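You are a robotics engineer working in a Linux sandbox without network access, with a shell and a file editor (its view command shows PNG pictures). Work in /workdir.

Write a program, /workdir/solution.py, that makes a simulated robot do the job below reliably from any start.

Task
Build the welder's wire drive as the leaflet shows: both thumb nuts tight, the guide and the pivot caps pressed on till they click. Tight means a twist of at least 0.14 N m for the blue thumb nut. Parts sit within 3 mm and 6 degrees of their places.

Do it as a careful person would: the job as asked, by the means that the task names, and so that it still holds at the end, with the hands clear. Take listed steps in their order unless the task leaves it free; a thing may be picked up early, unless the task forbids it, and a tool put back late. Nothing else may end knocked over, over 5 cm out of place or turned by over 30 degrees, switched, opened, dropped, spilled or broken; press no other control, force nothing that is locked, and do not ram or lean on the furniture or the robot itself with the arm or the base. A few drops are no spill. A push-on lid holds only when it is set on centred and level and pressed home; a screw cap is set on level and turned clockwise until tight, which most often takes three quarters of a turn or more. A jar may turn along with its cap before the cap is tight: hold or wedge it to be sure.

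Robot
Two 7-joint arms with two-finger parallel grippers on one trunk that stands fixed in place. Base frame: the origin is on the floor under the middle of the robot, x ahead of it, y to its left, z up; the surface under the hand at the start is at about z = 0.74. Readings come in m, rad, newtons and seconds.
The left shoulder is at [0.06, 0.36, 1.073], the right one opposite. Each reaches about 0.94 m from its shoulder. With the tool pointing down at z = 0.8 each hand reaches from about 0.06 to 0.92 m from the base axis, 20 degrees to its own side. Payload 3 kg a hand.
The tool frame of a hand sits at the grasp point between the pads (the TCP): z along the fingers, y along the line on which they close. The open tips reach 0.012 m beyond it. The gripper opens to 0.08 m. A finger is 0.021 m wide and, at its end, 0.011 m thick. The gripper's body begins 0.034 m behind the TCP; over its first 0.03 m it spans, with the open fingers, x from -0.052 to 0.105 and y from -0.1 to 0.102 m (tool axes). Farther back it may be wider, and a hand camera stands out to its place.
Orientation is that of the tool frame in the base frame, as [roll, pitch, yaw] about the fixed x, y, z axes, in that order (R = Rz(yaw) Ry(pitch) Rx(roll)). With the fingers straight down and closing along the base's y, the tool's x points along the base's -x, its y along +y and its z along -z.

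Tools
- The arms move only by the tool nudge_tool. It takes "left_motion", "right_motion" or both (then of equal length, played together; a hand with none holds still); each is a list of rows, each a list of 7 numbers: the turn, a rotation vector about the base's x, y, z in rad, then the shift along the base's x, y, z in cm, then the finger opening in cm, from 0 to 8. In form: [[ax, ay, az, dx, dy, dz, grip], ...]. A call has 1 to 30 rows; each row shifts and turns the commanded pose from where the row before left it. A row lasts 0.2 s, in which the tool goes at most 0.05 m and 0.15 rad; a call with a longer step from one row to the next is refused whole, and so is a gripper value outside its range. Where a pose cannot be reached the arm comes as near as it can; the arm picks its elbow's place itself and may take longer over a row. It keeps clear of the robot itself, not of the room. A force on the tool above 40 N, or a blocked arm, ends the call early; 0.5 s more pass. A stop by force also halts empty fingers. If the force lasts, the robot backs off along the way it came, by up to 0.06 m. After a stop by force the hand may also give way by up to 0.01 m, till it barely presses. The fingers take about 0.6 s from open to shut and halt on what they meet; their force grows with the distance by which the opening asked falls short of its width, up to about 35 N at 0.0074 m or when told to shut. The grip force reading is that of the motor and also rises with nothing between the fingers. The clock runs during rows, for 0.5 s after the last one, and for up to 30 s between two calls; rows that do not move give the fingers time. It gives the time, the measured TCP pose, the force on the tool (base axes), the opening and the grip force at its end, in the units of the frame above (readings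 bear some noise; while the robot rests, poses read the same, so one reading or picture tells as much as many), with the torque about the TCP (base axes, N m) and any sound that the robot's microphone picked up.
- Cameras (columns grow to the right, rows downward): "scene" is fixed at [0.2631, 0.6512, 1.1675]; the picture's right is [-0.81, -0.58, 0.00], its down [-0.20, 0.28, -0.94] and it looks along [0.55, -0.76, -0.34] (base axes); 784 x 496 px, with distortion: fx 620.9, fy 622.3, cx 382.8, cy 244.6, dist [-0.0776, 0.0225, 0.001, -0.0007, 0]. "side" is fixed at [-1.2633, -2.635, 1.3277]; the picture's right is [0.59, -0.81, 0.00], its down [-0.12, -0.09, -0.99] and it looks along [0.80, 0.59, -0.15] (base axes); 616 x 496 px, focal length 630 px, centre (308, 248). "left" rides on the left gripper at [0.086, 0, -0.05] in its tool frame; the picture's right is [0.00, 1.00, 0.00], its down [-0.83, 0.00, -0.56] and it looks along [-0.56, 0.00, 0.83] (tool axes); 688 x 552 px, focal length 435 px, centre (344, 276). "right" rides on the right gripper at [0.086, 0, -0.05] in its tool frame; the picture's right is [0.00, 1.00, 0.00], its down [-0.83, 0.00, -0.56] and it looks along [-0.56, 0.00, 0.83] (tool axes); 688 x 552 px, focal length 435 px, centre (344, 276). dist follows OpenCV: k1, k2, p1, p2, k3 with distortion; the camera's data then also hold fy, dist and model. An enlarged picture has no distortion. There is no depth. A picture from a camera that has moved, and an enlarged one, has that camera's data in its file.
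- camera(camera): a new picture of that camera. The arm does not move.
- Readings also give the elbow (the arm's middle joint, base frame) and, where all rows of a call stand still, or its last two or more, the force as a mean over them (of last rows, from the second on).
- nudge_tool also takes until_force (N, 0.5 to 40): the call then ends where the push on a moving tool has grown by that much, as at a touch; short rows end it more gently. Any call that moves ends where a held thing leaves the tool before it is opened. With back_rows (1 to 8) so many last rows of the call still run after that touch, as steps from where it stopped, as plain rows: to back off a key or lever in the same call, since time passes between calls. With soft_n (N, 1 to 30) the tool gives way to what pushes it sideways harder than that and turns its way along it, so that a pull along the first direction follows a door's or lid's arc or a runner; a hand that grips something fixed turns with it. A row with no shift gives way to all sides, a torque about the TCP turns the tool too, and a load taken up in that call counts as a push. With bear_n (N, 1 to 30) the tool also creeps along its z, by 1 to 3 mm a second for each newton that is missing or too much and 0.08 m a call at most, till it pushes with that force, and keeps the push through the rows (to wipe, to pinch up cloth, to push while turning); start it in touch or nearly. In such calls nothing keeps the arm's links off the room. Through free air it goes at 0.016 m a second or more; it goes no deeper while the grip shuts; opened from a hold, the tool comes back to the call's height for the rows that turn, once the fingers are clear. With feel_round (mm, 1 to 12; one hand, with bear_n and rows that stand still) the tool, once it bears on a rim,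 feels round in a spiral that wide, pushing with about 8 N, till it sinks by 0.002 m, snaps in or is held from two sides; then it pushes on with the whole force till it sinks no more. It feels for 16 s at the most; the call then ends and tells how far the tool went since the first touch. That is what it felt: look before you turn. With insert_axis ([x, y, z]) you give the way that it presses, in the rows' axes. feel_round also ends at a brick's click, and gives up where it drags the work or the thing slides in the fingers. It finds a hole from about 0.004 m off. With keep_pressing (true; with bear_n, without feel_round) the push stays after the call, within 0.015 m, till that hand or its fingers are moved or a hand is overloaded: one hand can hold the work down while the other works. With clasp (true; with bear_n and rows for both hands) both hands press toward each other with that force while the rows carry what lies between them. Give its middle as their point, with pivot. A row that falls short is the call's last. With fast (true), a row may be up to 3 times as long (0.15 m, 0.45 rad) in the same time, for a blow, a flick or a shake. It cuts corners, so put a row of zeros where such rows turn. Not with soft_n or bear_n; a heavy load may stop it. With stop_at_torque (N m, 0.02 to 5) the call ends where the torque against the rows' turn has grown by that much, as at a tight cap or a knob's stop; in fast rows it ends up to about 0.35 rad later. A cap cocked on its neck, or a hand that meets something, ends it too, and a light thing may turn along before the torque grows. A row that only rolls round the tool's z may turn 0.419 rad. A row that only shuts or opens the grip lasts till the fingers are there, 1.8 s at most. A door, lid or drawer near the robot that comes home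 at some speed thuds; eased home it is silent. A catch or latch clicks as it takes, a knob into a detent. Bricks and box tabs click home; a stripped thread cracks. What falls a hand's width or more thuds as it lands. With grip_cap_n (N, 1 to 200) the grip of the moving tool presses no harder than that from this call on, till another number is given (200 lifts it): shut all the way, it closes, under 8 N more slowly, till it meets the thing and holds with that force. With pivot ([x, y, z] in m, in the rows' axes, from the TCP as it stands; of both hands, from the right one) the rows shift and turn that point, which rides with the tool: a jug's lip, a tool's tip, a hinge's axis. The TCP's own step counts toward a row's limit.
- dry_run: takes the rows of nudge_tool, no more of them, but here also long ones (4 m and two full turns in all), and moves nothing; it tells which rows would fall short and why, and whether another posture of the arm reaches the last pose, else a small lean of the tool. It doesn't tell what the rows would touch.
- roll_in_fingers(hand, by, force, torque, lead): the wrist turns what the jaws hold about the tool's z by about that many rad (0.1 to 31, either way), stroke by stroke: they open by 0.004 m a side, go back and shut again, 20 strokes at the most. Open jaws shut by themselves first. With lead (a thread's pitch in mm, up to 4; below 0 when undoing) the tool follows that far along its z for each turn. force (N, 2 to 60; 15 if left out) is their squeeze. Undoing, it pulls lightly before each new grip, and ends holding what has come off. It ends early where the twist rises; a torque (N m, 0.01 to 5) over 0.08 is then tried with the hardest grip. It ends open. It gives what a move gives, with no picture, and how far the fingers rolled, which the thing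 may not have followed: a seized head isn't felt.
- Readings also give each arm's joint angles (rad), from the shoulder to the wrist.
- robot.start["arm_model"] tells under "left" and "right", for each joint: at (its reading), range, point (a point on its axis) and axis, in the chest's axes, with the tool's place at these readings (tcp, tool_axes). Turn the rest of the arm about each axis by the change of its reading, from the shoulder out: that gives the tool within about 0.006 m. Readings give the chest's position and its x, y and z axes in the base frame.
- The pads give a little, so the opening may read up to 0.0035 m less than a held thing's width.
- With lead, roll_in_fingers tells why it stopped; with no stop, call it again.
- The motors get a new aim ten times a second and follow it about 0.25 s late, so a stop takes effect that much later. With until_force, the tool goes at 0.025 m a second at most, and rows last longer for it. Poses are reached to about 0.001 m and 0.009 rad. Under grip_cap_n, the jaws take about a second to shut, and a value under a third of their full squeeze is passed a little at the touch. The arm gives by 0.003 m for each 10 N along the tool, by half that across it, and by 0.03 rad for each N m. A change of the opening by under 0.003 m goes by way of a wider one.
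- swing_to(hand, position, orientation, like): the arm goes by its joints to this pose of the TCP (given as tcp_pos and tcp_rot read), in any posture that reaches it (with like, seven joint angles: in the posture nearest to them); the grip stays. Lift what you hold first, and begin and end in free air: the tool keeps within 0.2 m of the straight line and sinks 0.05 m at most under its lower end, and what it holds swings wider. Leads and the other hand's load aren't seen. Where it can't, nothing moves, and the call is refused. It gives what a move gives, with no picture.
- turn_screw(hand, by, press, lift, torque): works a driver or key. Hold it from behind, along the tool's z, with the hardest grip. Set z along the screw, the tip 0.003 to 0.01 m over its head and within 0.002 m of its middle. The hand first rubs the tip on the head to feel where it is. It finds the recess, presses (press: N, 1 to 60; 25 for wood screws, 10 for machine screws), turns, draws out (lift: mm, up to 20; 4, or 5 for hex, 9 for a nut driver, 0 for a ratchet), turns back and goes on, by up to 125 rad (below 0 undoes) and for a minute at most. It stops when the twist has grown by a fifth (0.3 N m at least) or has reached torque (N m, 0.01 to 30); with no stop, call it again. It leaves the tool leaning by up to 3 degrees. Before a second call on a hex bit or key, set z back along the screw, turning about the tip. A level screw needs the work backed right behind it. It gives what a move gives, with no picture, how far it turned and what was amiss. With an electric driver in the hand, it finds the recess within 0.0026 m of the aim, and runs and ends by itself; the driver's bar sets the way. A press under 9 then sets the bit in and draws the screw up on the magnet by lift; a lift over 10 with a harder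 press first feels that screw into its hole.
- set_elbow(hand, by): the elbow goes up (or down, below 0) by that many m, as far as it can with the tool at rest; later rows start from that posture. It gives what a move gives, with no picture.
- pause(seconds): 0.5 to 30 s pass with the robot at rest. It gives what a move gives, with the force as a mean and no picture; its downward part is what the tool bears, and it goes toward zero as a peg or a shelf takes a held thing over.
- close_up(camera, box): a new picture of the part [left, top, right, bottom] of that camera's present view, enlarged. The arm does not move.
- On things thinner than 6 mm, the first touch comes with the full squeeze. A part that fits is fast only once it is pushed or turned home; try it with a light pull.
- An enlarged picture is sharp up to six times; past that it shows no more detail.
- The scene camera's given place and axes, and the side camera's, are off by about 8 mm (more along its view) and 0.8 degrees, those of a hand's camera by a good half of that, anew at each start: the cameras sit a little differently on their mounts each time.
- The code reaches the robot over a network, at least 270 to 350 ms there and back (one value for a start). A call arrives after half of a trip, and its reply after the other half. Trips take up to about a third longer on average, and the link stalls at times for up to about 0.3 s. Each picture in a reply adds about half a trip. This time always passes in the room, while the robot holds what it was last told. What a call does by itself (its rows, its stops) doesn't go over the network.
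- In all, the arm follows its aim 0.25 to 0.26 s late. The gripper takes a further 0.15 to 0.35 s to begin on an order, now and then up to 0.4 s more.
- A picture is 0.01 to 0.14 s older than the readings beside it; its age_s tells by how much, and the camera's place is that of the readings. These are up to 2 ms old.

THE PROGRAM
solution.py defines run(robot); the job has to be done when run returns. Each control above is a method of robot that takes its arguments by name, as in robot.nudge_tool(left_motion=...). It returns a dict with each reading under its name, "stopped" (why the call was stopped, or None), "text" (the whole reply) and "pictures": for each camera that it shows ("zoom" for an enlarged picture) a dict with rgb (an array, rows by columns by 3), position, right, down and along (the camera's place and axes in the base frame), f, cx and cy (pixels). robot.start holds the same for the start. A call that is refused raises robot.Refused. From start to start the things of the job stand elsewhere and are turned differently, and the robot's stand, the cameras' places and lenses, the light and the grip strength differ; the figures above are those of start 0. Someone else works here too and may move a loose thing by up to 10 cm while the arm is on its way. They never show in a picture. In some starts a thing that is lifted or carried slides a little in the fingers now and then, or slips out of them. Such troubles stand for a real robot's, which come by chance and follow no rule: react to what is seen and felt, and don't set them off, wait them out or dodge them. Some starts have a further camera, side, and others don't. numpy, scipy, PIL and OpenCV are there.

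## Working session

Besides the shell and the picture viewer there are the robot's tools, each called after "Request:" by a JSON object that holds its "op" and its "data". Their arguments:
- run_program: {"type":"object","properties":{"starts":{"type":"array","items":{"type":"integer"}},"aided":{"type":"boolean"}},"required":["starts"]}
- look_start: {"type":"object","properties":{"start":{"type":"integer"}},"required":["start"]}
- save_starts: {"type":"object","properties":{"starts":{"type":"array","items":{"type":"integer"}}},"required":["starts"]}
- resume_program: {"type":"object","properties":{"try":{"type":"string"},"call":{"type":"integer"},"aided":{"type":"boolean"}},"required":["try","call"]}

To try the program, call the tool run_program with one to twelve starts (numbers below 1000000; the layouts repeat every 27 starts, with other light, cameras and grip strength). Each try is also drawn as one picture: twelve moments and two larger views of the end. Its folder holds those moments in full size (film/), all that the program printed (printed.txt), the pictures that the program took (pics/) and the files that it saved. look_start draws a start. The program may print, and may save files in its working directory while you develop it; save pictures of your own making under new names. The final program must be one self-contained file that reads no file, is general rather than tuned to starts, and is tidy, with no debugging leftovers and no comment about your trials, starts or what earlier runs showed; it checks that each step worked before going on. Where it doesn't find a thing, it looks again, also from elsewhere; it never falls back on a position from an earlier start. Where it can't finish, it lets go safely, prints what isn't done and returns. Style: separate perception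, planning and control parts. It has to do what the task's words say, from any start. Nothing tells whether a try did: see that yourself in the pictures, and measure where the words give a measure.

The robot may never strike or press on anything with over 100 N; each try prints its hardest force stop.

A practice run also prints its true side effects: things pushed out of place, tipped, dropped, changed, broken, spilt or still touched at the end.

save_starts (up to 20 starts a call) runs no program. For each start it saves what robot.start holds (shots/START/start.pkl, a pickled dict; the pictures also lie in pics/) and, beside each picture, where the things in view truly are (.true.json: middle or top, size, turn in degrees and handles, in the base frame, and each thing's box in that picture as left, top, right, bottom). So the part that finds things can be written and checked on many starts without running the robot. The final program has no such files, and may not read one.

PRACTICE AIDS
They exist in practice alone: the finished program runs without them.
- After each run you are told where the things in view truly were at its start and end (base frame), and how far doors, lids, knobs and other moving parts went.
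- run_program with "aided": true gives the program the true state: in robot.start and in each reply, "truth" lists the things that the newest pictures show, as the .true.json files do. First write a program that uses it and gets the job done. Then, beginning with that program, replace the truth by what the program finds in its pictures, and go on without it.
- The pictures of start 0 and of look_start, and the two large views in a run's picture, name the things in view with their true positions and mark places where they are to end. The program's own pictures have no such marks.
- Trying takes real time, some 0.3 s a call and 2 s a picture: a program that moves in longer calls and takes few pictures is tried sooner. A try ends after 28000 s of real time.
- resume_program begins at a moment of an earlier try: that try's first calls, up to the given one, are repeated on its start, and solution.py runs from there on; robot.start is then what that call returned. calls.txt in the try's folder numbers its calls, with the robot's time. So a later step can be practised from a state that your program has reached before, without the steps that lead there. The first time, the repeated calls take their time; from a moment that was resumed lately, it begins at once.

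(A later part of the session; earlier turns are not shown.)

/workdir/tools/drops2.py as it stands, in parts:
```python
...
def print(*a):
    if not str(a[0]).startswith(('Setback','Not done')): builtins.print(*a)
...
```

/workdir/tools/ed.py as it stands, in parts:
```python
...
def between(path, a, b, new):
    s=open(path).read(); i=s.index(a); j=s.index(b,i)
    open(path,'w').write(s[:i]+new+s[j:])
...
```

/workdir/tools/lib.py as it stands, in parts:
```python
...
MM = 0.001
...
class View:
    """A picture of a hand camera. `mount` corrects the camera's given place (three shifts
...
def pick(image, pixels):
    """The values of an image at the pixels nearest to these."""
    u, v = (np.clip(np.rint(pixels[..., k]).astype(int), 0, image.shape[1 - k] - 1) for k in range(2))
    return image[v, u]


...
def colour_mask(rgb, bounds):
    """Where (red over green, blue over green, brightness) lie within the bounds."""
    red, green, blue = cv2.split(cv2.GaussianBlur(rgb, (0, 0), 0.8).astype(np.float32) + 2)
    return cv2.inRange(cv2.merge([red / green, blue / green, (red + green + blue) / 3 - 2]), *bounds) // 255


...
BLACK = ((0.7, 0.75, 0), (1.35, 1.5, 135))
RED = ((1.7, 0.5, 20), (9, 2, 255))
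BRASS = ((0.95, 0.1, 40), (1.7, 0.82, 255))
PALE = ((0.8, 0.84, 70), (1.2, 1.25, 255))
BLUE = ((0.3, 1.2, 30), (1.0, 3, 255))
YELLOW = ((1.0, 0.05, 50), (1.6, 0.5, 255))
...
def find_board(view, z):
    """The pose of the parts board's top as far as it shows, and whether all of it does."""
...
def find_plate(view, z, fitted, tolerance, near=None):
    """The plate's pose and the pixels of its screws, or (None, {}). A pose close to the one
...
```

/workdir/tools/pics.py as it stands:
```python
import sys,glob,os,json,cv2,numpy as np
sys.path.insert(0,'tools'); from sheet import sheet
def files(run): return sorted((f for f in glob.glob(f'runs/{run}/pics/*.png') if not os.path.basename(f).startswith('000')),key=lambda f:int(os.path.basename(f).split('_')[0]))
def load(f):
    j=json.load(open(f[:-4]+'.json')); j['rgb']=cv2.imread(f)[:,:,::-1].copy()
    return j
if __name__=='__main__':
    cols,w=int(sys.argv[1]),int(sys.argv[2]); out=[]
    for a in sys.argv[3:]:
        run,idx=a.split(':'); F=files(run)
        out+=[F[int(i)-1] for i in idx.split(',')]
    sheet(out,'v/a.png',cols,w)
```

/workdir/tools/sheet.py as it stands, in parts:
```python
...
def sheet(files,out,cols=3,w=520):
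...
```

View /workdir/v/a.png

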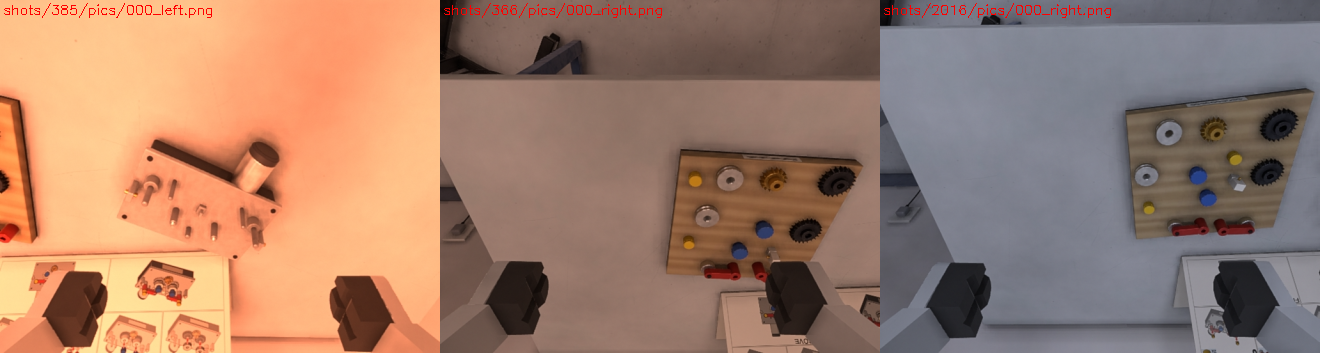

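```bash
cd /workdir; cat > /tmp/e7.py <<'E'
import sys; sys.path.insert(0,'tools'); from ed import *
between(B,'TABLE_TINT = np.array','def pick(image, pixels):','''GREY, BLOWN_OUT, LEAST_BRIGHTNESS = np.array([1.025, 1.0, 0.98]), 243, 130


def white_balance(rgb):
    """The gains that take a camera's colour cast off, and brighten it if it is dim. The cast is read
    from the picture's lower corners, where the grey fingers are."""
    band, width = rgb[int(0.8 * len(rgb)):] + 2.0, rgb.shape[1] // 5
    pixels = np.concatenate([band[:, :width], band[:, -width:]]).reshape(-1, 3)
    peaks = pixels.max(axis=1)
    pixels = pixels[peaks <= max(BLOWN_OUT, np.percentile(peaks, 10))]
    gains = GREY / np.median(pixels / pixels[:, 1:2], axis=0)
    gains /= np.median(gains)
    return gains * max(1.0, LEAST_BRIGHTNESS / np.percentile((rgb * gains).max(axis=2) + 1, 75))


def balanced(picture, gains):
    """The picture with these gains on its colours. A colour that is blown out counts as no weaker than the others."""
    rgb = picture["rgb"] * gains
    rgb = np.where(picture["rgb"] < BLOWN_OUT, rgb, (rgb / GREY).max(axis=2, keepdims=True) * GREY)
    return {**picture, "rgb": np.uint8(np.rint(np.minimum(rgb, 255)))}


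''')
E
python3 /tmp/e7.py; cat src/*.py tools/dev.py > tools/lib.py; python3 tools/final.py; cat > tools/t_cast3.py <<'E'
import os; os.environ['NO_NOTES']='1'
from lib import *
import glob; os.chdir('/workdir'); from pics import load
R=[]; boards=[0,0]; plates=[0,0]
for f in sorted(glob.glob('shots/*/pics/000_left.png')+glob.glob('shots/*/pics/000_right.png')):
    P=load(f); im=P['rgb']; g=white_balance(im); Q=balanced(P,g); p=Q['rgb'].reshape(-1,3)+2.; q=p[p.sum(1)>=np.median(p.sum(1))]
    R.append((np.median(q[:,0]/q[:,1]),np.median(q[:,2]/q[:,1]),np.median(q.mean(1)),np.median(g)))
    if '/385/' in f or '/366/' in f: print(f,g,np.round(R[-1],2))
    for k,pic in enumerate((P,Q)):
        if 'right' in f: boards[k]+=find_board(View(pic),0.76)[0] is not None
        else: plates[k]+=find_plate(View(pic),0.786,[],9*MM)[0] is not None
print('table r/g b/g lum, median gain; percentiles 0 5 50 95 100\n',np.percentile(R,[0,5,50,95,100],axis=0)); print('boards raw/balanced',boards,'plates',plates,'of',len(R)//2)
g=white_balance(load('shots/385/pics/000_left.png')['rgb']); S=cv2.imread('v/sheet385.png')[:,:,::-1]; h,w=S.shape[0]//4,S.shape[1]//4
T=[balanced({'rgb':np.ascontiguousarray(S[r*h:(r+1)*h,c*w:(c+1)*w])},g)['rgb'] for r,c in ((0,2),(0,1),(2,1),(3,1))]
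def paint(t):
    o=np.zeros_like(t)+np.uint8([0,70,0])
    for b,c in ((PALE,(220,220,220)),(BLACK,(0,0,0)),(BRASS,(170,120,40)),(YELLOW,(255,255,0)),(RED,(255,0,0)),(BLUE,(0,0,255))): o[colour_mask(t,b)>0]=c
    return o
cv2.imwrite('v/a.png',np.vstack([np.hstack(T),np.hstack([paint(t) for t in T])])[:,:,::-1])
E
cd tools; OMP_NUM_THREADS=1 timeout 200 python3 t_cast3.py
```

```text
unused anywhere: ['run']
2220 lines; over 120 columns: []
shots/366/pics/000_left.png [1.01 1.   0.98] [  1.03   0.97 155.     1.  ]
shots/366/pics/000_right.png [0.85 1.05 1.17] [  1.02   0.98 129.33   1.05]
shots/385/pics/000_left.png [0.56 1.   1.44] [  1.07   1.02 201.67   1.  ]
shots/385/pics/000_right.png [0.95 1.   1.07] [  1.01   0.99 169.33   1.  ]
table r/g b/g lum, median gain; percentiles 0 5 50 95 100
 [[  1.     0.97 127.67   1.  ]
 [  1.01   0.97 135.42   1.  ]
 [  1.02   0.98 167.33   1.  ]
 [  1.03   0.99 194.27   1.  ]
 [  1.07   1.02 216.33   1.05]]
boards raw/balanced [50, 51] plates [51, 51] of 51
```

View /workdir/v/a.png

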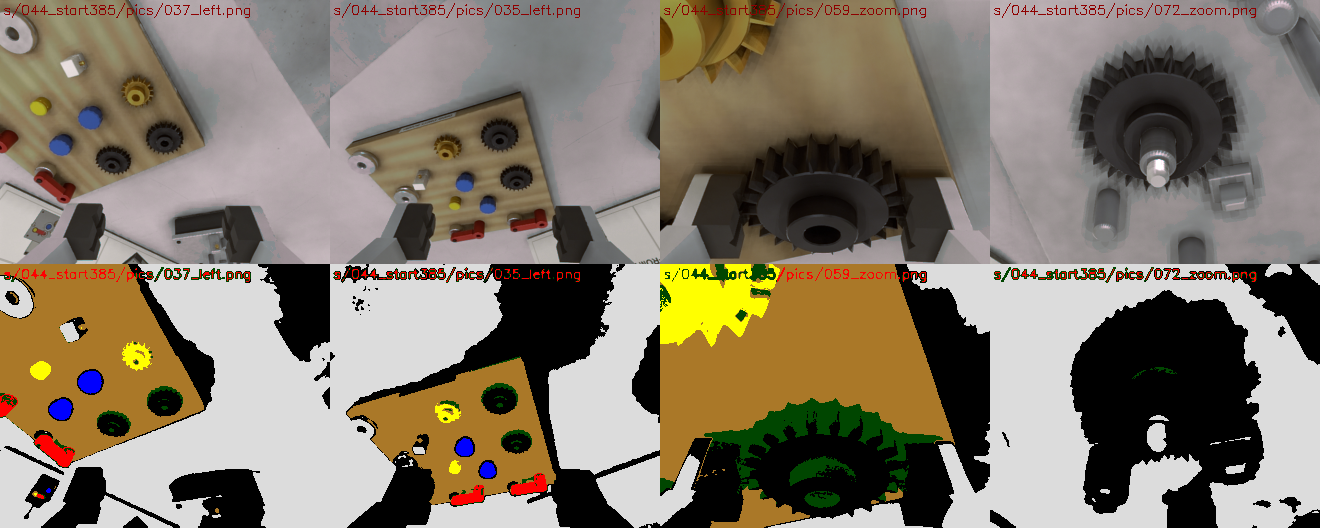

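```bash
cd /workdir; cp -r src old/src_045; python3 tools/final.py && cp final/solution.py solution.py && cp solution.py old/final_045.py; md5sum solution.py
```

```text
unused anywhere: ['run']
2220 lines; over 120 columns: []
af75633d0db9dee632bc689b90f44bce  solution.py
```

Request:
{"op": "run_program", "data": {"starts": [385,388,389,390,391,392,393,394,395,396,397,398]}}

```text
start 385: the program ran to its end; ended at 891 s after 408 calls; force stops 0; side effects: none; picture: runs/046_start385/film.png
truly, at the start (base frame, m): drive plate middle [0.759, 0.238, 0.787], turned 63.0 degrees; brass pinion middle [0.647, -0.113, 0.77], turned 151.0 degrees; black roll gear middle [0.668, -0.047, 0.768], turned -105.0 degrees; silver feed roll middle [0.603, -0.229, 0.766], turned 5.0 degrees; red pressure arm middle [0.837, -0.101, 0.773], turned -105.0 degrees; black roll gear middle [0.746, -0.067, 0.768], turned -105.0 degrees; silver feed roll middle [0.686, -0.233, 0.766], turned -105.0 degrees; red pressure arm middle [0.809, -0.207, 0.773], turned -105.0 degrees; blue thumb nut middle [0.706, -0.13, 0.77], turned 40.0 degrees; yellow pivot cap middle [0.74, -0.178, 0.767], turned 28.0 degrees; blue thumb nut middle [0.767, -0.132, 0.77], turned 126.0 degrees; yellow pivot cap middle [0.732, -0.266, 0.767], turned 123.0 degrees; white wire guide middle [0.667, -0.177, 0.774], turned -29.0 degrees; drive parts board middle [0.729, -0.151, 0.75], turned -105.0 degrees
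truly, at the end (base frame, m): drive plate middle [0.759, 0.238, 0.787], turned 63.0 degrees; brass pinion middle [0.813, 0.21, 0.796], turned 150.0 degrees; black roll gear middle [0.778, 0.194, 0.794], turned -106.0 degrees; silver feed roll middle [0.805, 0.247, 0.808], turned 4.0 degrees; red pressure arm middle [0.786, 0.281, 0.815], turned -118.0 degrees; black roll gear middle [0.805, 0.247, 0.794], turned -38.0 degrees; silver feed roll middle [0.778, 0.194, 0.808], turned -105.0 degrees; red pressure arm middle [0.739, 0.191, 0.815], turned 65.0 degrees; blue thumb nut middle [0.805, 0.247, 0.824], turned 169.0 degrees; yellow pivot cap middle [0.729, 0.169, 0.833], turned 32.0 degrees; blue thumb nut middle [0.778, 0.194, 0.824], turned 54.0 degrees; yellow pivot cap middle [0.797, 0.302, 0.833], turned 124.0 degrees; white wire guide middle [0.775, 0.229, 0.806], turned 63.0 degrees; drive parts board middle [0.729, -0.151, 0.75], turned -105.0 degrees

start 388: the program ran to its end; ended at 936 s after 401 calls; force stops 0; side effects: none; picture: runs/046_start388/film.png
truly, at the start (base frame, m): drive plate middle [0.772, 0.313, 0.787], turned -151.0 degrees; brass pinion middle [0.667, -0.096, 0.77], turned 153.0 degrees; black roll gear middle [0.653, 0.01, 0.768], turned -77.0 degrees; silver feed roll middle [0.688, -0.161, 0.766], turned -77.0 degrees; red pressure arm middle [0.828, 0.042, 0.773], turned -77.0 degrees; black roll gear middle [0.731, 0.028, 0.768], turned -77.0 degrees; silver feed roll middle [0.805, -0.149, 0.766], turned 129.0 degrees; red pressure arm middle [0.853, -0.065, 0.773], turned -77.0 degrees; blue thumb nut middle [0.789, -0.081, 0.77], turned -168.0 degrees; yellow pivot cap middle [0.781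, 0.058, 0.767], turned -43.0 degrees; blue thumb nut middle [0.783, -0.025, 0.77], turned -69.0 degrees; yellow pivot cap middle [0.876, -0.129, 0.767], turned 34.0 degrees; white wire guide middle [0.735, -0.101, 0.774], turned -5.0 degrees; drive parts board middle [0.755, -0.053, 0.75], turned -77.0 degrees
truly, at the end (base frame, m): drive plate middle [0.772, 0.313, 0.787], turned -151.0 degrees; brass pinion middle [0.743, 0.366, 0.796], turned 154.0 degrees; black roll gear middle [0.728, 0.331, 0.794], turned -71.0 degrees; silver feed roll middle [0.728, 0.331, 0.808], turned -76.0 degrees; red pressure arm middle [0.815, 0.341, 0.815], turned -149.0 degrees; black roll gear middle [0.78, 0.36, 0.794], turned -74.0 degrees; silver feed roll middle [0.78, 0.36, 0.808], turned 128.0 degrees; red pressure arm middle [0.725, 0.292, 0.815], turned 29.0 degrees; blue thumb nut middle [0.78, 0.36, 0.824], turned -175.0 degrees; yellow pivot cap middle [0.835, 0.353, 0.833], turned -43.0 degrees; blue thumb nut middle [0.728, 0.331, 0.824], turned -132.0 degrees; yellow pivot cap middle [0.704, 0.281, 0.833], turned 34.0 degrees; white wire guide middle [0.763, 0.329, 0.806], turned 29.0 degrees
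Setback: the blue thumb nut isn't where it was

start 389: the program ran to its end; ended at 872 s after 386 calls; force stops 0; side effects: none; picture: runs/046_start389/film.png
truly, at the start (base frame, m): drive plate middle [0.668, 0.254, 0.787], turned -94.0 degrees; brass pinion middle [0.617, -0.09, 0.77], turned 34.0 degrees; black roll gear middle [0.639, 0.024, 0.768], turned -94.0 degrees; silver feed roll middle [0.64, -0.165, 0.766], turned 43.0 degrees; red pressure arm middle [0.821, 0.021, 0.773], turned 77.0 degrees; black roll gear middle [0.715, 0.033, 0.768], turned -121.0 degrees; silver feed roll middle [0.69, -0.107, 0.766], turned 55.0 degrees; red pressure arm middle [0.807, -0.107, 0.773], turned -94.0 degrees; blue thumb nut middle [0.701, -0.048, 0.77], turned -93.0 degrees; yellow pivot cap middle [0.819, -0.175, 0.767], turned -162.0 degrees; blue thumb nut middle [0.745, -0.073, 0.77], turned -94.0 degrees; yellow pivot cap middle [0.772, -0.012, 0.767], turned -6.0 degrees; white wire guide middle [0.651, -0.043, 0.774], turned 23.0 degrees; drive parts board middle [0.718, -0.066, 0.75], turned -94.0 degrees
truly, at the end (base frame, m): drive plate middle [0.667, 0.254, 0.787], turned -94.0 degrees; brass pinion middle [0.607, 0.258, 0.796], turned 36.0 degrees; black roll gear middle [0.633, 0.287, 0.794], turned -97.0 degrees; silver feed roll middle [0.633, 0.286, 0.808], turned 44.0 degrees; red pressure arm middle [0.659, 0.203, 0.815], turned 86.0 degrees; black roll gear middle [0.629, 0.226, 0.794], turned -111.0 degrees; silver feed roll middle [0.628, 0.227, 0.808], turned 54.0 degrees; red pressure arm middle [0.667, 0.305, 0.815], turned -93.0 degrees; blue thumb nut middle [0.633, 0.286, 0.824], turned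 -179.0 degrees; yellow pivot cap middle [0.657, 0.179, 0.833], turned -161.0 degrees; blue thumb nut middle [0.628, 0.226, 0.824], turned 120.0 degrees; yellow pivot cap middle [0.668, 0.329, 0.833], turned -7.0 degrees; white wire guide middle [0.649, 0.255, 0.806], turned 86.0 degrees
Setback: the black roll gear isn't where it was
Setback: the left hand was stopped on its way: stopped in row 17 (left hand): the held thing left the tool; the commanded pose is now the measured one

start 390: the program ran to its end; ended at 755 s after 345 calls; force stops 0; side effects: none; picture: runs/046_start390/film.png
truly, at the start (base frame, m): drive plate middle [0.682, 0.294, 0.787], turned -28.0 degrees; brass pinion middle [0.621, -0.033, 0.77], turned -104.0 degrees; black roll gear middle [0.641, 0.061, 0.768], turned 32.0 degrees; silver feed roll middle [0.61, -0.129, 0.766], turned -47.0 degrees; red pressure arm middle [0.817, 0.003, 0.773], turned -104.0 degrees; black roll gear middle [0.725, 0.035, 0.768], turned -104.0 degrees; silver feed roll middle [0.669, -0.132, 0.766], turned -104.0 degrees; red pressure arm middle [0.791, -0.104, 0.773], turned -104.0 degrees; blue thumb nut middle [0.699, -0.022, 0.77], turned 108.0 degrees; yellow pivot cap middle [0.738, -0.109, 0.767], turned -104.0 degrees; blue thumb nut middle [0.76, -0.168, 0.77], turned 78.0 degrees; yellow pivot cap middle [0.761, -0.055, 0.767], turned -136.0 degrees; white wire guide middle [0.689, -0.079, 0.774], turned -143.0 degrees; drive parts board middle [0.71, -0.049, 0.75], turned -104.0 degrees
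truly, at the end (base frame, m): drive plate middle [0.68, 0.293, 0.787], turned -29.0 degrees; brass pinion middle [0.65, 0.24, 0.796], turned -99.0 degrees; black roll gear middle [0.636, 0.276, 0.794], turned 31.0 degrees; silver feed roll middle [0.688, 0.246, 0.808], turned -46.0 degrees; red pressure arm middle [0.722, 0.265, 0.815], turned 149.0 degrees; black roll gear middle [0.688, 0.246, 0.794], turned -102.0 degrees; silver feed roll middle [0.636, 0.276, 0.808], turned -104.0 degrees; red pressure arm middle [0.633, 0.315, 0.815], turned -27.0 degrees; blue thumb nut middle [0.636, 0.276, 0.824], turned 8.0 degrees; yellow pivot cap middle [0.743, 0.252, 0.833], turned -106.0 degrees; blue thumb nut middle [0.688, 0.246, 0.824], turned 138.0 degrees; yellow pivot cap middle [0.612, 0.326, 0.833], turned -137.0 degrees; white wire guide middle [0.671, 0.277, 0.806], turned 151.0 degrees

start 391: the program ran to its end; ended at 955 s after 429 calls; force stops 0; side effects: none; picture: runs/046_start391/film.png
truly, at the start (base frame, m): drive plate middle [0.733, 0.184, 0.787], turned 52.0 degrees; brass pinion middle [0.694, -0.221, 0.77], turned -59.0 degrees; black roll gear middle [0.659, -0.083, 0.768], turned -75.0 degrees; silver feed roll middle [0.806, -0.13, 0.766], turned -167.0 degrees; red pressure arm middle [0.818, -0.042, 0.773], turned 14.0 degrees; black roll gear middle [0.736, -0.062, 0.768], turned -75.0 degrees; silver feed roll middle [0.768, -0.234, 0.766], turned -75.0 degrees; red pressure arm middle [0.861, -0.151, 0.773], turned -75.0 degrees; blue thumb nut middle [0.739, -0.175, 0.77], turned 108.0 degrees; yellow pivot cap middle [0.791, -0.18, 0.767], turned 24.0 degrees; blue thumb nut middle [0.816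, -0.223, 0.77], turned 108.0 degrees; yellow pivot cap middle [0.886, -0.214, 0.767], turned 131.0 degrees; white wire guide middle [0.688, -0.145, 0.774], turned 160.0 degrees; drive parts board middle [0.764, -0.142, 0.75], turned -75.0 degrees
truly, at the end (base frame, m): drive plate middle [0.733, 0.184, 0.787], turned 52.0 degrees; brass pinion middle [0.78, 0.146, 0.796], turned -60.0 degrees; black roll gear middle [0.743, 0.137, 0.794], turned -74.0 degrees; silver feed roll middle [0.743, 0.137, 0.808], turned -167.0 degrees; red pressure arm middle [0.704, 0.141, 0.815], turned 53.0 degrees; black roll gear middle [0.78, 0.184, 0.794], turned -73.0 degrees; silver feed roll middle [0.78, 0.184, 0.808], turned -75.0 degrees; red pressure arm middle [0.768, 0.221, 0.815], turned -130.0 degrees; blue thumb nut middle [0.743, 0.137, 0.824], turned 30.0 degrees; blue thumb nut middle [0.78, 0.184, 0.824], turned 101.0 degrees; yellow pivot cap middle [0.783, 0.24, 0.833], turned 131.0 degrees; white wire guide middle [0.747, 0.172, 0.806], turned -129.0 degrees
Setback: the black roll gear isn't where it was

start 392: the program ran to its end; ended at 810 s after 373 calls; force stops 0; side effects: none; picture: runs/046_start392/film.png
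truly, at the start (base frame, m): drive plate middle [0.727, 0.303, 0.787], turned 99.0 degrees; brass pinion middle [0.674, -0.004, 0.77], turned 173.0 degrees; black roll gear middle [0.68, 0.077, 0.768], turned -118.0 degrees; silver feed roll middle [0.593, -0.075, 0.766], turned -118.0 degrees; red pressure arm middle [0.852, -0.02, 0.773], turned -117.0 degrees; black roll gear middle [0.782, 0.035, 0.768], turned -148.0 degrees; silver feed roll middle [0.655, -0.108, 0.766], turned -118.0 degrees; red pressure arm middle [0.794, -0.093, 0.773], turned -43.0 degrees; blue thumb nut middle [0.669, -0.063, 0.77], turned 71.0 degrees; yellow pivot cap middle [0.718, -0.098, 0.767], turned -47.0 degrees; blue thumb nut middle [0.737, -0.056, 0.77], turned -118.0 degrees; yellow pivot cap middle [0.732, -0.008, 0.767], turned 102.0 degrees; white wire guide middle [0.756, -0.178, 0.774], turned -49.0 degrees; drive parts board middle [0.715, -0.038, 0.75], turned -118.0 degrees
truly, at the end (base frame, m): drive plate middle [0.727, 0.303, 0.787], turned 99.0 degrees; brass pinion middle [0.787, 0.313, 0.796], turned 173.0 degrees; black roll gear middle [0.769, 0.279, 0.794], turned -109.0 degrees; silver feed roll middle [0.759, 0.339, 0.808], turned -118.0 degrees; red pressure arm middle [0.723, 0.354, 0.815], turned -83.0 degrees; black roll gear middle [0.759, 0.339, 0.794], turned -139.0 degrees; silver feed roll middle [0.769, 0.279, 0.808], turned -118.0 degrees; red pressure arm middle [0.74, 0.254, 0.815], turned 100.0 degrees; blue thumb nut middle [0.769, 0.28, 0.824], turned -3.0 degrees; yellow pivot cap middle [0.72, 0.378, 0.833], turned -47.0 degrees; blue thumb nut middle [0.759, 0.339, 0.824], turned -145.0 degrees; yellow pivot cap middle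 [0.744, 0.23, 0.833], turned 102.0 degrees; white wire guide middle [0.745, 0.306, 0.806], turned -80.0 degrees
Setback: the red pressure arm isn't where it was
Setback: the red pressure arm has turned in the fingers

start 393: the program ran to its end; ended at 912 s after 419 calls; force stops 0; side effects: none; picture: runs/046_start393/film.png
truly, at the start (base frame, m): drive plate middle [0.738, 0.274, 0.787], turned -20.0 degrees; brass pinion middle [0.644, -0.161, 0.77], turned -120.0 degrees; black roll gear middle [0.648, -0.072, 0.768], turned -64.0 degrees; silver feed roll middle [0.641, -0.222, 0.766], turned -29.0 degrees; red pressure arm middle [0.848, -0.126, 0.773], turned 51.0 degrees; black roll gear middle [0.743, -0.088, 0.768], turned -94.0 degrees; silver feed roll middle [0.711, -0.247, 0.766], turned -141.0 degrees; red pressure arm middle [0.832, -0.213, 0.773], turned -94.0 degrees; blue thumb nut middle [0.734, -0.157, 0.77], turned -115.0 degrees; yellow pivot cap middle [0.767, -0.271, 0.767], turned 162.0 degrees; blue thumb nut middle [0.782, -0.187, 0.77], turned 164.0 degrees; yellow pivot cap middle [0.642, -0.269, 0.767], turned 75.0 degrees; white wire guide middle [0.792, -0.131, 0.774], turned -94.0 degrees; drive parts board middle [0.743, -0.173, 0.75], turned -94.0 degrees
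truly, at the end (base frame, m): drive plate middle [0.738, 0.274, 0.787], turned -20.0 degrees; brass pinion middle [0.716, 0.217, 0.796], turned -118.0 degrees; black roll gear middle [0.697, 0.25, 0.794], turned -60.0 degrees; silver feed roll middle [0.753, 0.229, 0.808], turned -38.0 degrees; red pressure arm middle [0.784, 0.252, 0.815], turned 159.0 degrees; black roll gear middle [0.753, 0.229, 0.794], turned -90.0 degrees; silver feed roll middle [0.697, 0.25, 0.808], turned -141.0 degrees; red pressure arm middle [0.688, 0.287, 0.815], turned -20.0 degrees; blue thumb nut middle [0.697, 0.249, 0.824], turned 68.0 degrees; yellow pivot cap middle [0.665, 0.295, 0.833], turned 162.0 degrees; blue thumb nut middle [0.753, 0.229, 0.824], turned 159.0 degrees; yellow pivot cap middle [0.806, 0.244, 0.833], turned 73.0 degrees; white wire guide middle [0.731, 0.257, 0.806], turned 160.0 degrees; drive parts board middle [0.743, -0.173, 0.75], turned -94.0 degrees

start 394: the program ran to its end; ended at 995 s after 411 calls; force stops 0; side effects: none; picture: runs/046_start394/film.png
truly, at the start (base frame, m): drive plate middle [0.812, 0.288, 0.787], turned 82.0 degrees; brass pinion middle [0.664, -0.085, 0.77], turned -84.0 degrees; black roll gear middle [0.639, 0.007, 0.768], turned -3.0 degrees; silver feed roll middle [0.662, -0.142, 0.766], turned -11.0 degrees; red pressure arm middle [0.837, 0.015, 0.773], turned -84.0 degrees; black roll gear middle [0.739, 0.013, 0.768], turned -84.0 degrees; silver feed roll middle [0.752, -0.156, 0.766], turned -122.0 degrees; red pressure arm middle [0.848, -0.094, 0.773], turned -84.0 degrees; blue thumb nut middle [0.724, -0.079, 0.77], turned -84.0 degrees; yellow pivot cap middle [0.813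, -0.132, 0.767], turned -171.0 degrees; blue thumb nut middle [0.782, -0.072, 0.77], turned -84.0 degrees; yellow pivot cap middle [0.807, -0.182, 0.767], turned 5.0 degrees; white wire guide middle [0.724, -0.039, 0.774], turned -66.0 degrees; drive parts board middle [0.753, -0.07, 0.75], turned -84.0 degrees
truly, at the end (base frame, m): drive plate middle [0.791, 0.292, 0.787], turned 72.0 degrees; brass pinion middle [0.849, 0.273, 0.796], turned -87.0 degrees; black roll gear middle [0.835, 0.309, 0.794], turned 18.0 degrees; silver feed roll middle [0.817, 0.252, 0.808], turned -11.0 degrees; red pressure arm middle [0.811, 0.339, 0.815], turned -108.0 degrees; black roll gear middle [0.817, 0.252, 0.794], turned -83.0 degrees; silver feed roll middle [0.835, 0.309, 0.808], turned -122.0 degrees; red pressure arm middle [0.779, 0.242, 0.815], turned 73.0 degrees; blue thumb nut middle [0.817, 0.252, 0.824], turned -168.0 degrees; yellow pivot cap middle [0.772, 0.219, 0.833], turned -168.0 degrees; blue thumb nut middle [0.835, 0.309, 0.824], turned 151.0 degrees; yellow pivot cap middle [0.818, 0.362, 0.833], turned 8.0 degrees; white wire guide middle [0.808, 0.286, 0.806], turned -108.0 degrees
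Setback: the blue thumb nut isn't where it was

start 395: the program ran to its end; ended at 1410 s after 634 calls; force stops 0; side effects: none; picture: runs/046_start395/film.png
truly, at the start (base frame, m): drive plate middle [0.786, 0.264, 0.787], turned 10.0 degrees; brass pinion middle [0.663, -0.077, 0.77], turned -101.0 degrees; black roll gear middle [0.685, 0.01, 0.768], turned -101.0 degrees; silver feed roll middle [0.664, -0.145, 0.766], turned -135.0 degrees; red pressure arm middle [0.855, -0.003, 0.773], turned 10.0 degrees; black roll gear middle [0.764, -0.005, 0.768], turned -101.0 degrees; silver feed roll middle [0.715, -0.174, 0.766], turned -101.0 degrees; red pressure arm middle [0.844, -0.139, 0.773], turned 114.0 degrees; blue thumb nut middle [0.722, -0.089, 0.77], turned -101.0 degrees; yellow pivot cap middle [0.783, -0.149, 0.767], turned -101.0 degrees; blue thumb nut middle [0.779, -0.1, 0.77], turned -101.0 degrees; yellow pivot cap middle [0.774, -0.196, 0.767], turned -101.0 degrees; white wire guide middle [0.813, -0.214, 0.774], turned -26.0 degrees; drive parts board middle [0.752, -0.09, 0.75], turned -101.0 degrees
truly, at the end (base frame, m): drive plate middle [0.785, 0.264, 0.787], turned 10.0 degrees; brass pinion middle [0.795, 0.204, 0.796], turned -102.0 degrees; black roll gear middle [0.762, 0.223, 0.794], turned -101.0 degrees; silver feed roll middle [0.762, 0.223, 0.808], turned -135.0 degrees; red pressure arm middle [0.736, 0.251, 0.815], turned 11.0 degrees; black roll gear middle [0.821, 0.233, 0.794], turned -99.0 degrees; silver feed roll middle [0.821, 0.233, 0.808], turned -102.0 degrees; red pressure arm middle [0.836, 0.268, 0.815], turned -170.0 degrees; blue thumb nut middle [0.762, 0.223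, 0.824], turned 15.0 degrees; yellow pivot cap middle [0.86, 0.272, 0.833], turned -105.0 degrees; blue thumb nut middle [0.821, 0.233, 0.824], turned 157.0 degrees; yellow pivot cap middle [0.712, 0.247, 0.833], turned -101.0 degrees; white wire guide middle [0.788, 0.246, 0.806], turned 9.0 degrees
Setback: the blue thumb nut at (-30, -8) mm on the plate isn't on its pin
Setback: the right hand was stopped on its way: stopped in row 11 (right hand): the held thing left the tool; the commanded pose is now the measured one

start 396: the program ran to its end; ended at 870 s after 412 calls; force stops 0; side effects: none; picture: runs/046_start396/film.png
truly, at the start (base frame, m): drive plate middle [0.728, 0.133, 0.787], turned 176.0 degrees; brass pinion middle [0.646, -0.154, 0.77], turned -83.0 degrees; black roll gear middle [0.64, -0.064, 0.768], turned -83.0 degrees; silver feed roll middle [0.648, -0.217, 0.766], turned -79.0 degrees; red pressure arm middle [0.829, -0.078, 0.773], turned 92.0 degrees; black roll gear middle [0.72, -0.054, 0.768], turned -83.0 degrees; silver feed roll middle [0.721, -0.243, 0.766], turned 142.0 degrees; red pressure arm middle [0.83, -0.161, 0.773], turned -83.0 degrees; blue thumb nut middle [0.718, -0.164, 0.77], turned -105.0 degrees; yellow pivot cap middle [0.691, -0.113, 0.767], turned -19.0 degrees; blue thumb nut middle [0.763, -0.14, 0.77], turned -83.0 degrees; yellow pivot cap middle [0.788, -0.233, 0.767], turned -83.0 degrees; white wire guide middle [0.731, -0.102, 0.774], turned -13.0 degrees
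truly, at the end (base frame, m): drive plate middle [0.728, 0.133, 0.787], turned 176.0 degrees; brass pinion middle [0.732, 0.194, 0.796], turned -85.0 degrees; black roll gear middle [0.761, 0.168, 0.794], turned -85.0 degrees; silver feed roll middle [0.761, 0.168, 0.808], turned -85.0 degrees; red pressure arm middle [0.678, 0.141, 0.815], turned -4.0 degrees; black roll gear middle [0.701, 0.172, 0.794], turned -65.0 degrees; silver feed roll middle [0.701, 0.172, 0.808], turned 142.0 degrees; red pressure arm middle [0.78, 0.135, 0.815], turned 176.0 degrees; blue thumb nut middle [0.701, 0.172, 0.824], turned 147.0 degrees; yellow pivot cap middle [0.803, 0.133, 0.833], turned -19.0 degrees; blue thumb nut middle [0.761, 0.168, 0.824], turned -164.0 degrees; yellow pivot cap middle [0.654, 0.143, 0.833], turned -80.0 degrees; white wire guide middle [0.73, 0.152, 0.806], turned -4.0 degrees; drive parts board middle [0.735, -0.138, 0.75], turned -83.0 degrees

start 397: the program ran to its end; ended at 818 s after 367 calls; force stops 0; side effects: none; picture: runs/046_start397/film.png
truly, at the start (base frame, m): drive plate middle [0.671, 0.436, 0.787], turned 32.0 degrees; brass pinion middle [0.629, 0.004, 0.77], turned -7.0 degrees; black roll gear middle [0.666, 0.082, 0.768], turned -100.0 degrees; silver feed roll middle [0.637, -0.058, 0.766], turned -8.0 degrees; red pressure arm middle [0.838, 0.042, 0.773], turned -100.0 degrees; black roll gear middle [0.722, 0.042, 0.768], turned 170.0 degrees; silver feed roll middle [0.699, -0.102, 0.766], turned -100.0 degrees; red pressure arm middle [0.816, -0.072, 0.773], turned 63.0 degrees; blue thumb nut middle [0.704, -0.016, 0.77], turned -100.0 degrees; yellow pivot cap middle [0.789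, 0.053, 0.767], turned -24.0 degrees; blue thumb nut middle [0.738, 0.095, 0.77], turned -152.0 degrees; yellow pivot cap middle [0.737, -0.135, 0.767], turned 27.0 degrees; white wire guide middle [0.731, -0.06, 0.774], turned 47.0 degrees; drive parts board middle [0.734, -0.017, 0.75], turned -100.0 degrees
truly, at the end (base frame, m): drive plate middle [0.669, 0.436, 0.787], turned 32.0 degrees; brass pinion middle [0.701, 0.385, 0.796], turned -47.0 degrees; black roll gear middle [0.663, 0.389, 0.794], turned -101.0 degrees; silver feed roll middle [0.663, 0.389, 0.808], turned -8.0 degrees; red pressure arm middle [0.715, 0.459, 0.815], turned -150.0 degrees; black roll gear middle [0.714, 0.421, 0.794], turned 166.0 degrees; silver feed roll middle [0.714, 0.42, 0.808], turned -108.0 degrees; red pressure arm middle [0.628, 0.406, 0.815], turned 33.0 degrees; blue thumb nut middle [0.714, 0.42, 0.824], turned -161.0 degrees; yellow pivot cap middle [0.608, 0.393, 0.833], turned -24.0 degrees; blue thumb nut middle [0.663, 0.389, 0.824], turned 124.0 degrees; yellow pivot cap middle [0.735, 0.472, 0.833], turned 22.0 degrees; white wire guide middle [0.679, 0.421, 0.806], turned 31.0 degrees
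Setback: the brass pinion isn't where it was
Setback: the left hand was stopped on its way: stopped in row 24 (left hand): the held thing left the tool; the commanded pose is now the measured one

start 398: the program ran to its end; ended at 950 s after 431 calls; force stops 0; side effects: none; picture: runs/046_start398/film.png
truly, at the start (base frame, m): drive plate middle [0.786, 0.225, 0.787], turned -27.0 degrees; brass pinion middle [0.662, -0.143, 0.77], turned -111.0 degrees; black roll gear middle [0.679, -0.059, 0.768], turned -89.0 degrees; silver feed roll middle [0.666, -0.233, 0.766], turned 157.0 degrees; red pressure arm middle [0.856, -0.066, 0.773], turned -89.0 degrees; black roll gear middle [0.756, -0.087, 0.768], turned 81.0 degrees; silver feed roll middle [0.772, -0.253, 0.766], turned 6.0 degrees; red pressure arm middle [0.85, -0.206, 0.773], turned 180.0 degrees; blue thumb nut middle [0.727, -0.237, 0.77], turned -87.0 degrees; yellow pivot cap middle [0.719, -0.189, 0.767], turned -91.0 degrees; blue thumb nut middle [0.793, -0.148, 0.77], turned -89.0 degrees; yellow pivot cap middle [0.835, -0.259, 0.767], turned 108.0 degrees; white wire guide middle [0.817, -0.087, 0.774], turned 71.0 degrees; drive parts board middle [0.765, -0.143, 0.75], turned -89.0 degrees
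truly, at the end (base frame, m): drive plate middle [0.771, 0.228, 0.787], turned -27.0 degrees; brass pinion middle [0.743, 0.174, 0.796], turned -111.0 degrees; black roll gear middle [0.727, 0.209, 0.794], turned -90.0 degrees; silver feed roll middle [0.727, 0.209, 0.808], turned 156.0 degrees; red pressure arm middle [0.814, 0.201, 0.815], turned 151.0 degrees; black roll gear middle [0.781, 0.181, 0.794], turned 78.0 degrees; silver feed roll middle [0.781, 0.181, 0.808], turned 6.0 degrees; red pressure arm middle [0.724, 0.247, 0.815], turned -26.0 degrees; blue thumb nut middle [0.727, 0.209, 0.824], turned -152.0 degrees; yellow pivot cap middle [0.702, 0.258, 0.833], turned -89.0 degrees; blue thumb nut middle [0.781, 0.181, 0.824], turned 170.0 degrees; yellow pivot cap middle [0.835, 0.189, 0.833], turned 119.0 degrees; white wire guide middle [0.762, 0.211, 0.806], turned -27.0 degrees
```

```bash
cd /workdir; md5sum solution.py runs/046_start391/solution.py; ls runs/046_start391 runs/046_start391/pics | tail -12 | tr '\n' ' '; python3 - <<'E'
import sys,glob; sys.path.insert(0,'tools')
from pics import *
F=files('046_start391'); print(len(F))
sheet(F[-12:],'v/a.png',4,330)
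E
tail -5 runs/046_start391/calls.txt | cut -c1-260
```

```text
af75633d0db9dee632bc689b90f44bce  solution.py
af75633d0db9dee632bc689b90f44bce  runs/046_start391/solution.py
465_zoom.json 465_zoom.png 468_zoom.json 468_zoom.png 470_left.json 470_left.png 471_zoom.json 471_zoom.png 477_left.json 477_left.png 478_zoom.json 478_zoom.png 137
425 949.4 s nudge_tool
426 949.8 s camera
427 950.4 s close_up
428 953.8 s nudge_tool
429 955.3 s nudge_tool
```

View /workdir/v/a.png

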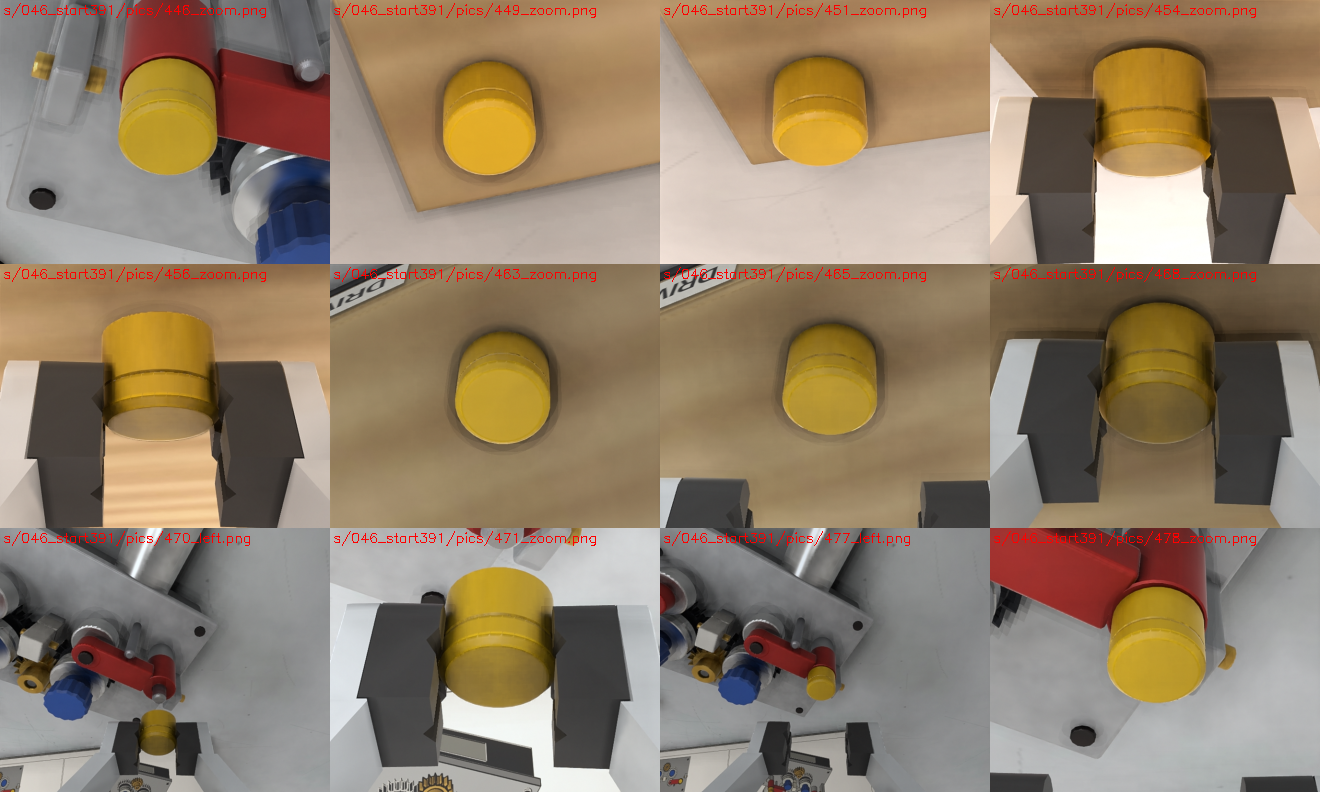

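```bash
cd /workdir; export OMP_NUM_THREADS=1; python3 - <<'E'
import sys,glob; sys.path.insert(0,'tools')
from pics import *
F=files('046_start395')
def blue(f):
    im=cv2.imread(f)[::4,::4].astype(float)+2; return ((im[...,0]/im[...,1]>1.35)&(im[...,2]<im[...,1])).mean()
first=next(i for i,f in enumerate(F) if 'zoom' in f and blue(f)>0.04)
print(first,len(F)); sheet(F[first:first+20],'v/a.png',5,264)
E
grep -c "held thing left" runs/046_start*/printed.txt | grep -v ":0"; grep -l "Not done\|Stopped" runs/046_start*/printed.txt; grep -nE "open\(|note\(|truth|pickle|start [0-9]|trial|debug" solution.py; cmp solution.py old/final_045.py && echo same
```

```text
28 223
runs/046_start389/printed.txt:1
runs/046_start395/printed.txt:1
runs/046_start397/printed.txt:1
same
```

View /workdir/v/a.png

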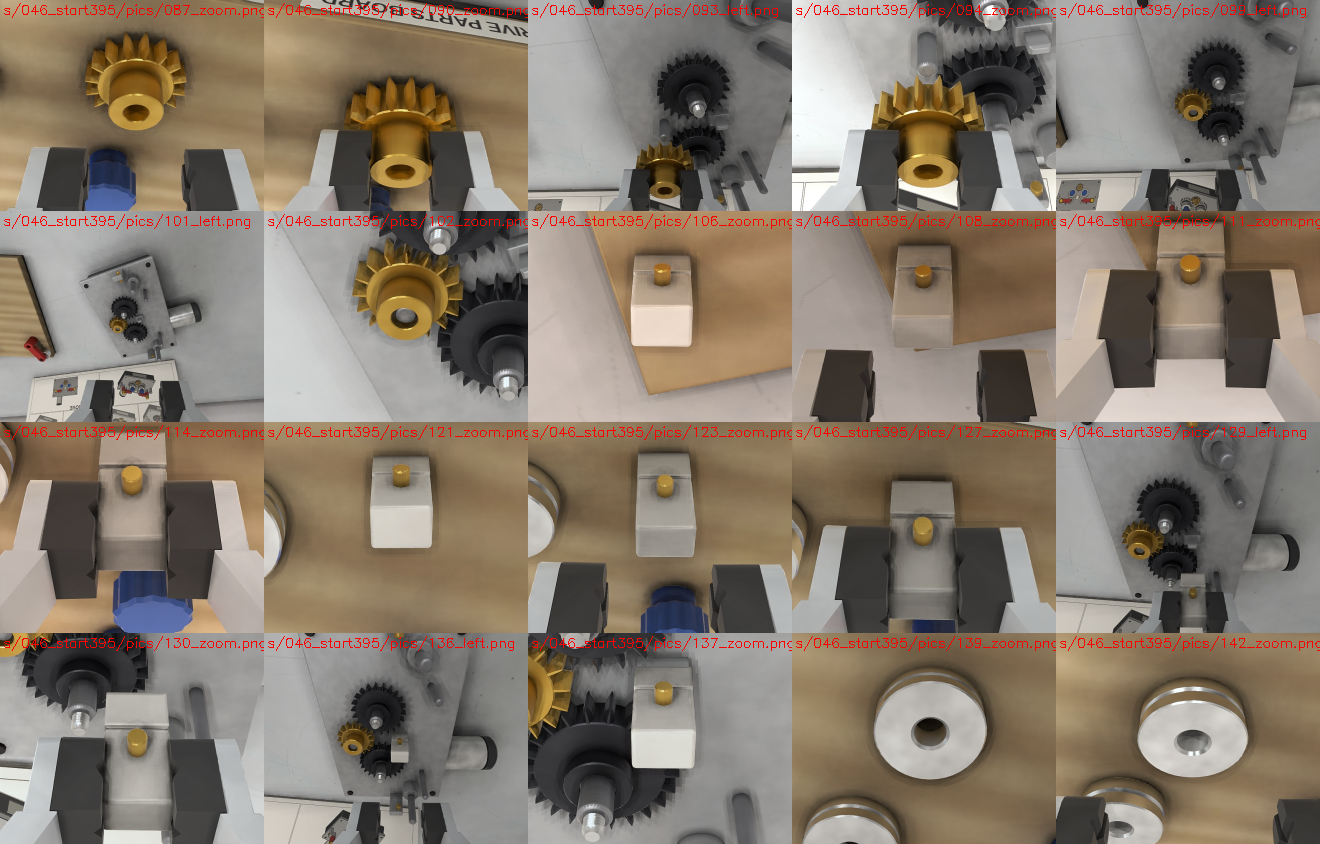

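```bash
cd /workdir && md5sum solution.py final/solution.py old/final_045.py && python3 -m py_compile solution.py && echo compiled && ls -d */046_start395* 2>/dev/null; cat tools/pics.py
```

```text
af75633d0db9dee632bc689b90f44bce  solution.py
af75633d0db9dee632bc689b90f44bce  final/solution.py
af75633d0db9dee632bc689b90f44bce  old/final_045.py
compiled
runs/046_start395
import sys,glob,os,json,cv2,numpy as np
sys.path.insert(0,'tools'); from sheet import sheet
def files(run): return sorted((f for f in glob.glob(f'runs/{run}/pics/*.png') if not os.path.basename(f).startswith('000')),key=lambda f:int(os.path.basename(f).split('_')[0]))
def load(f):
    j=json.load(open(f[:-4]+'.json')); j['rgb']=cv2.imread(f)[:,:,::-1].copy()
    return j
if __name__=='__main__':
    cols,w=int(sys.argv[1]),int(sys.argv[2]); out=[]
    for a in sys.argv[3:]:
        run,idx=a.split(':'); F=files(run)
        out+=[F[int(i)-1] for i in idx.split(',')]
    sheet(out,'v/a.png',cols,w)
```

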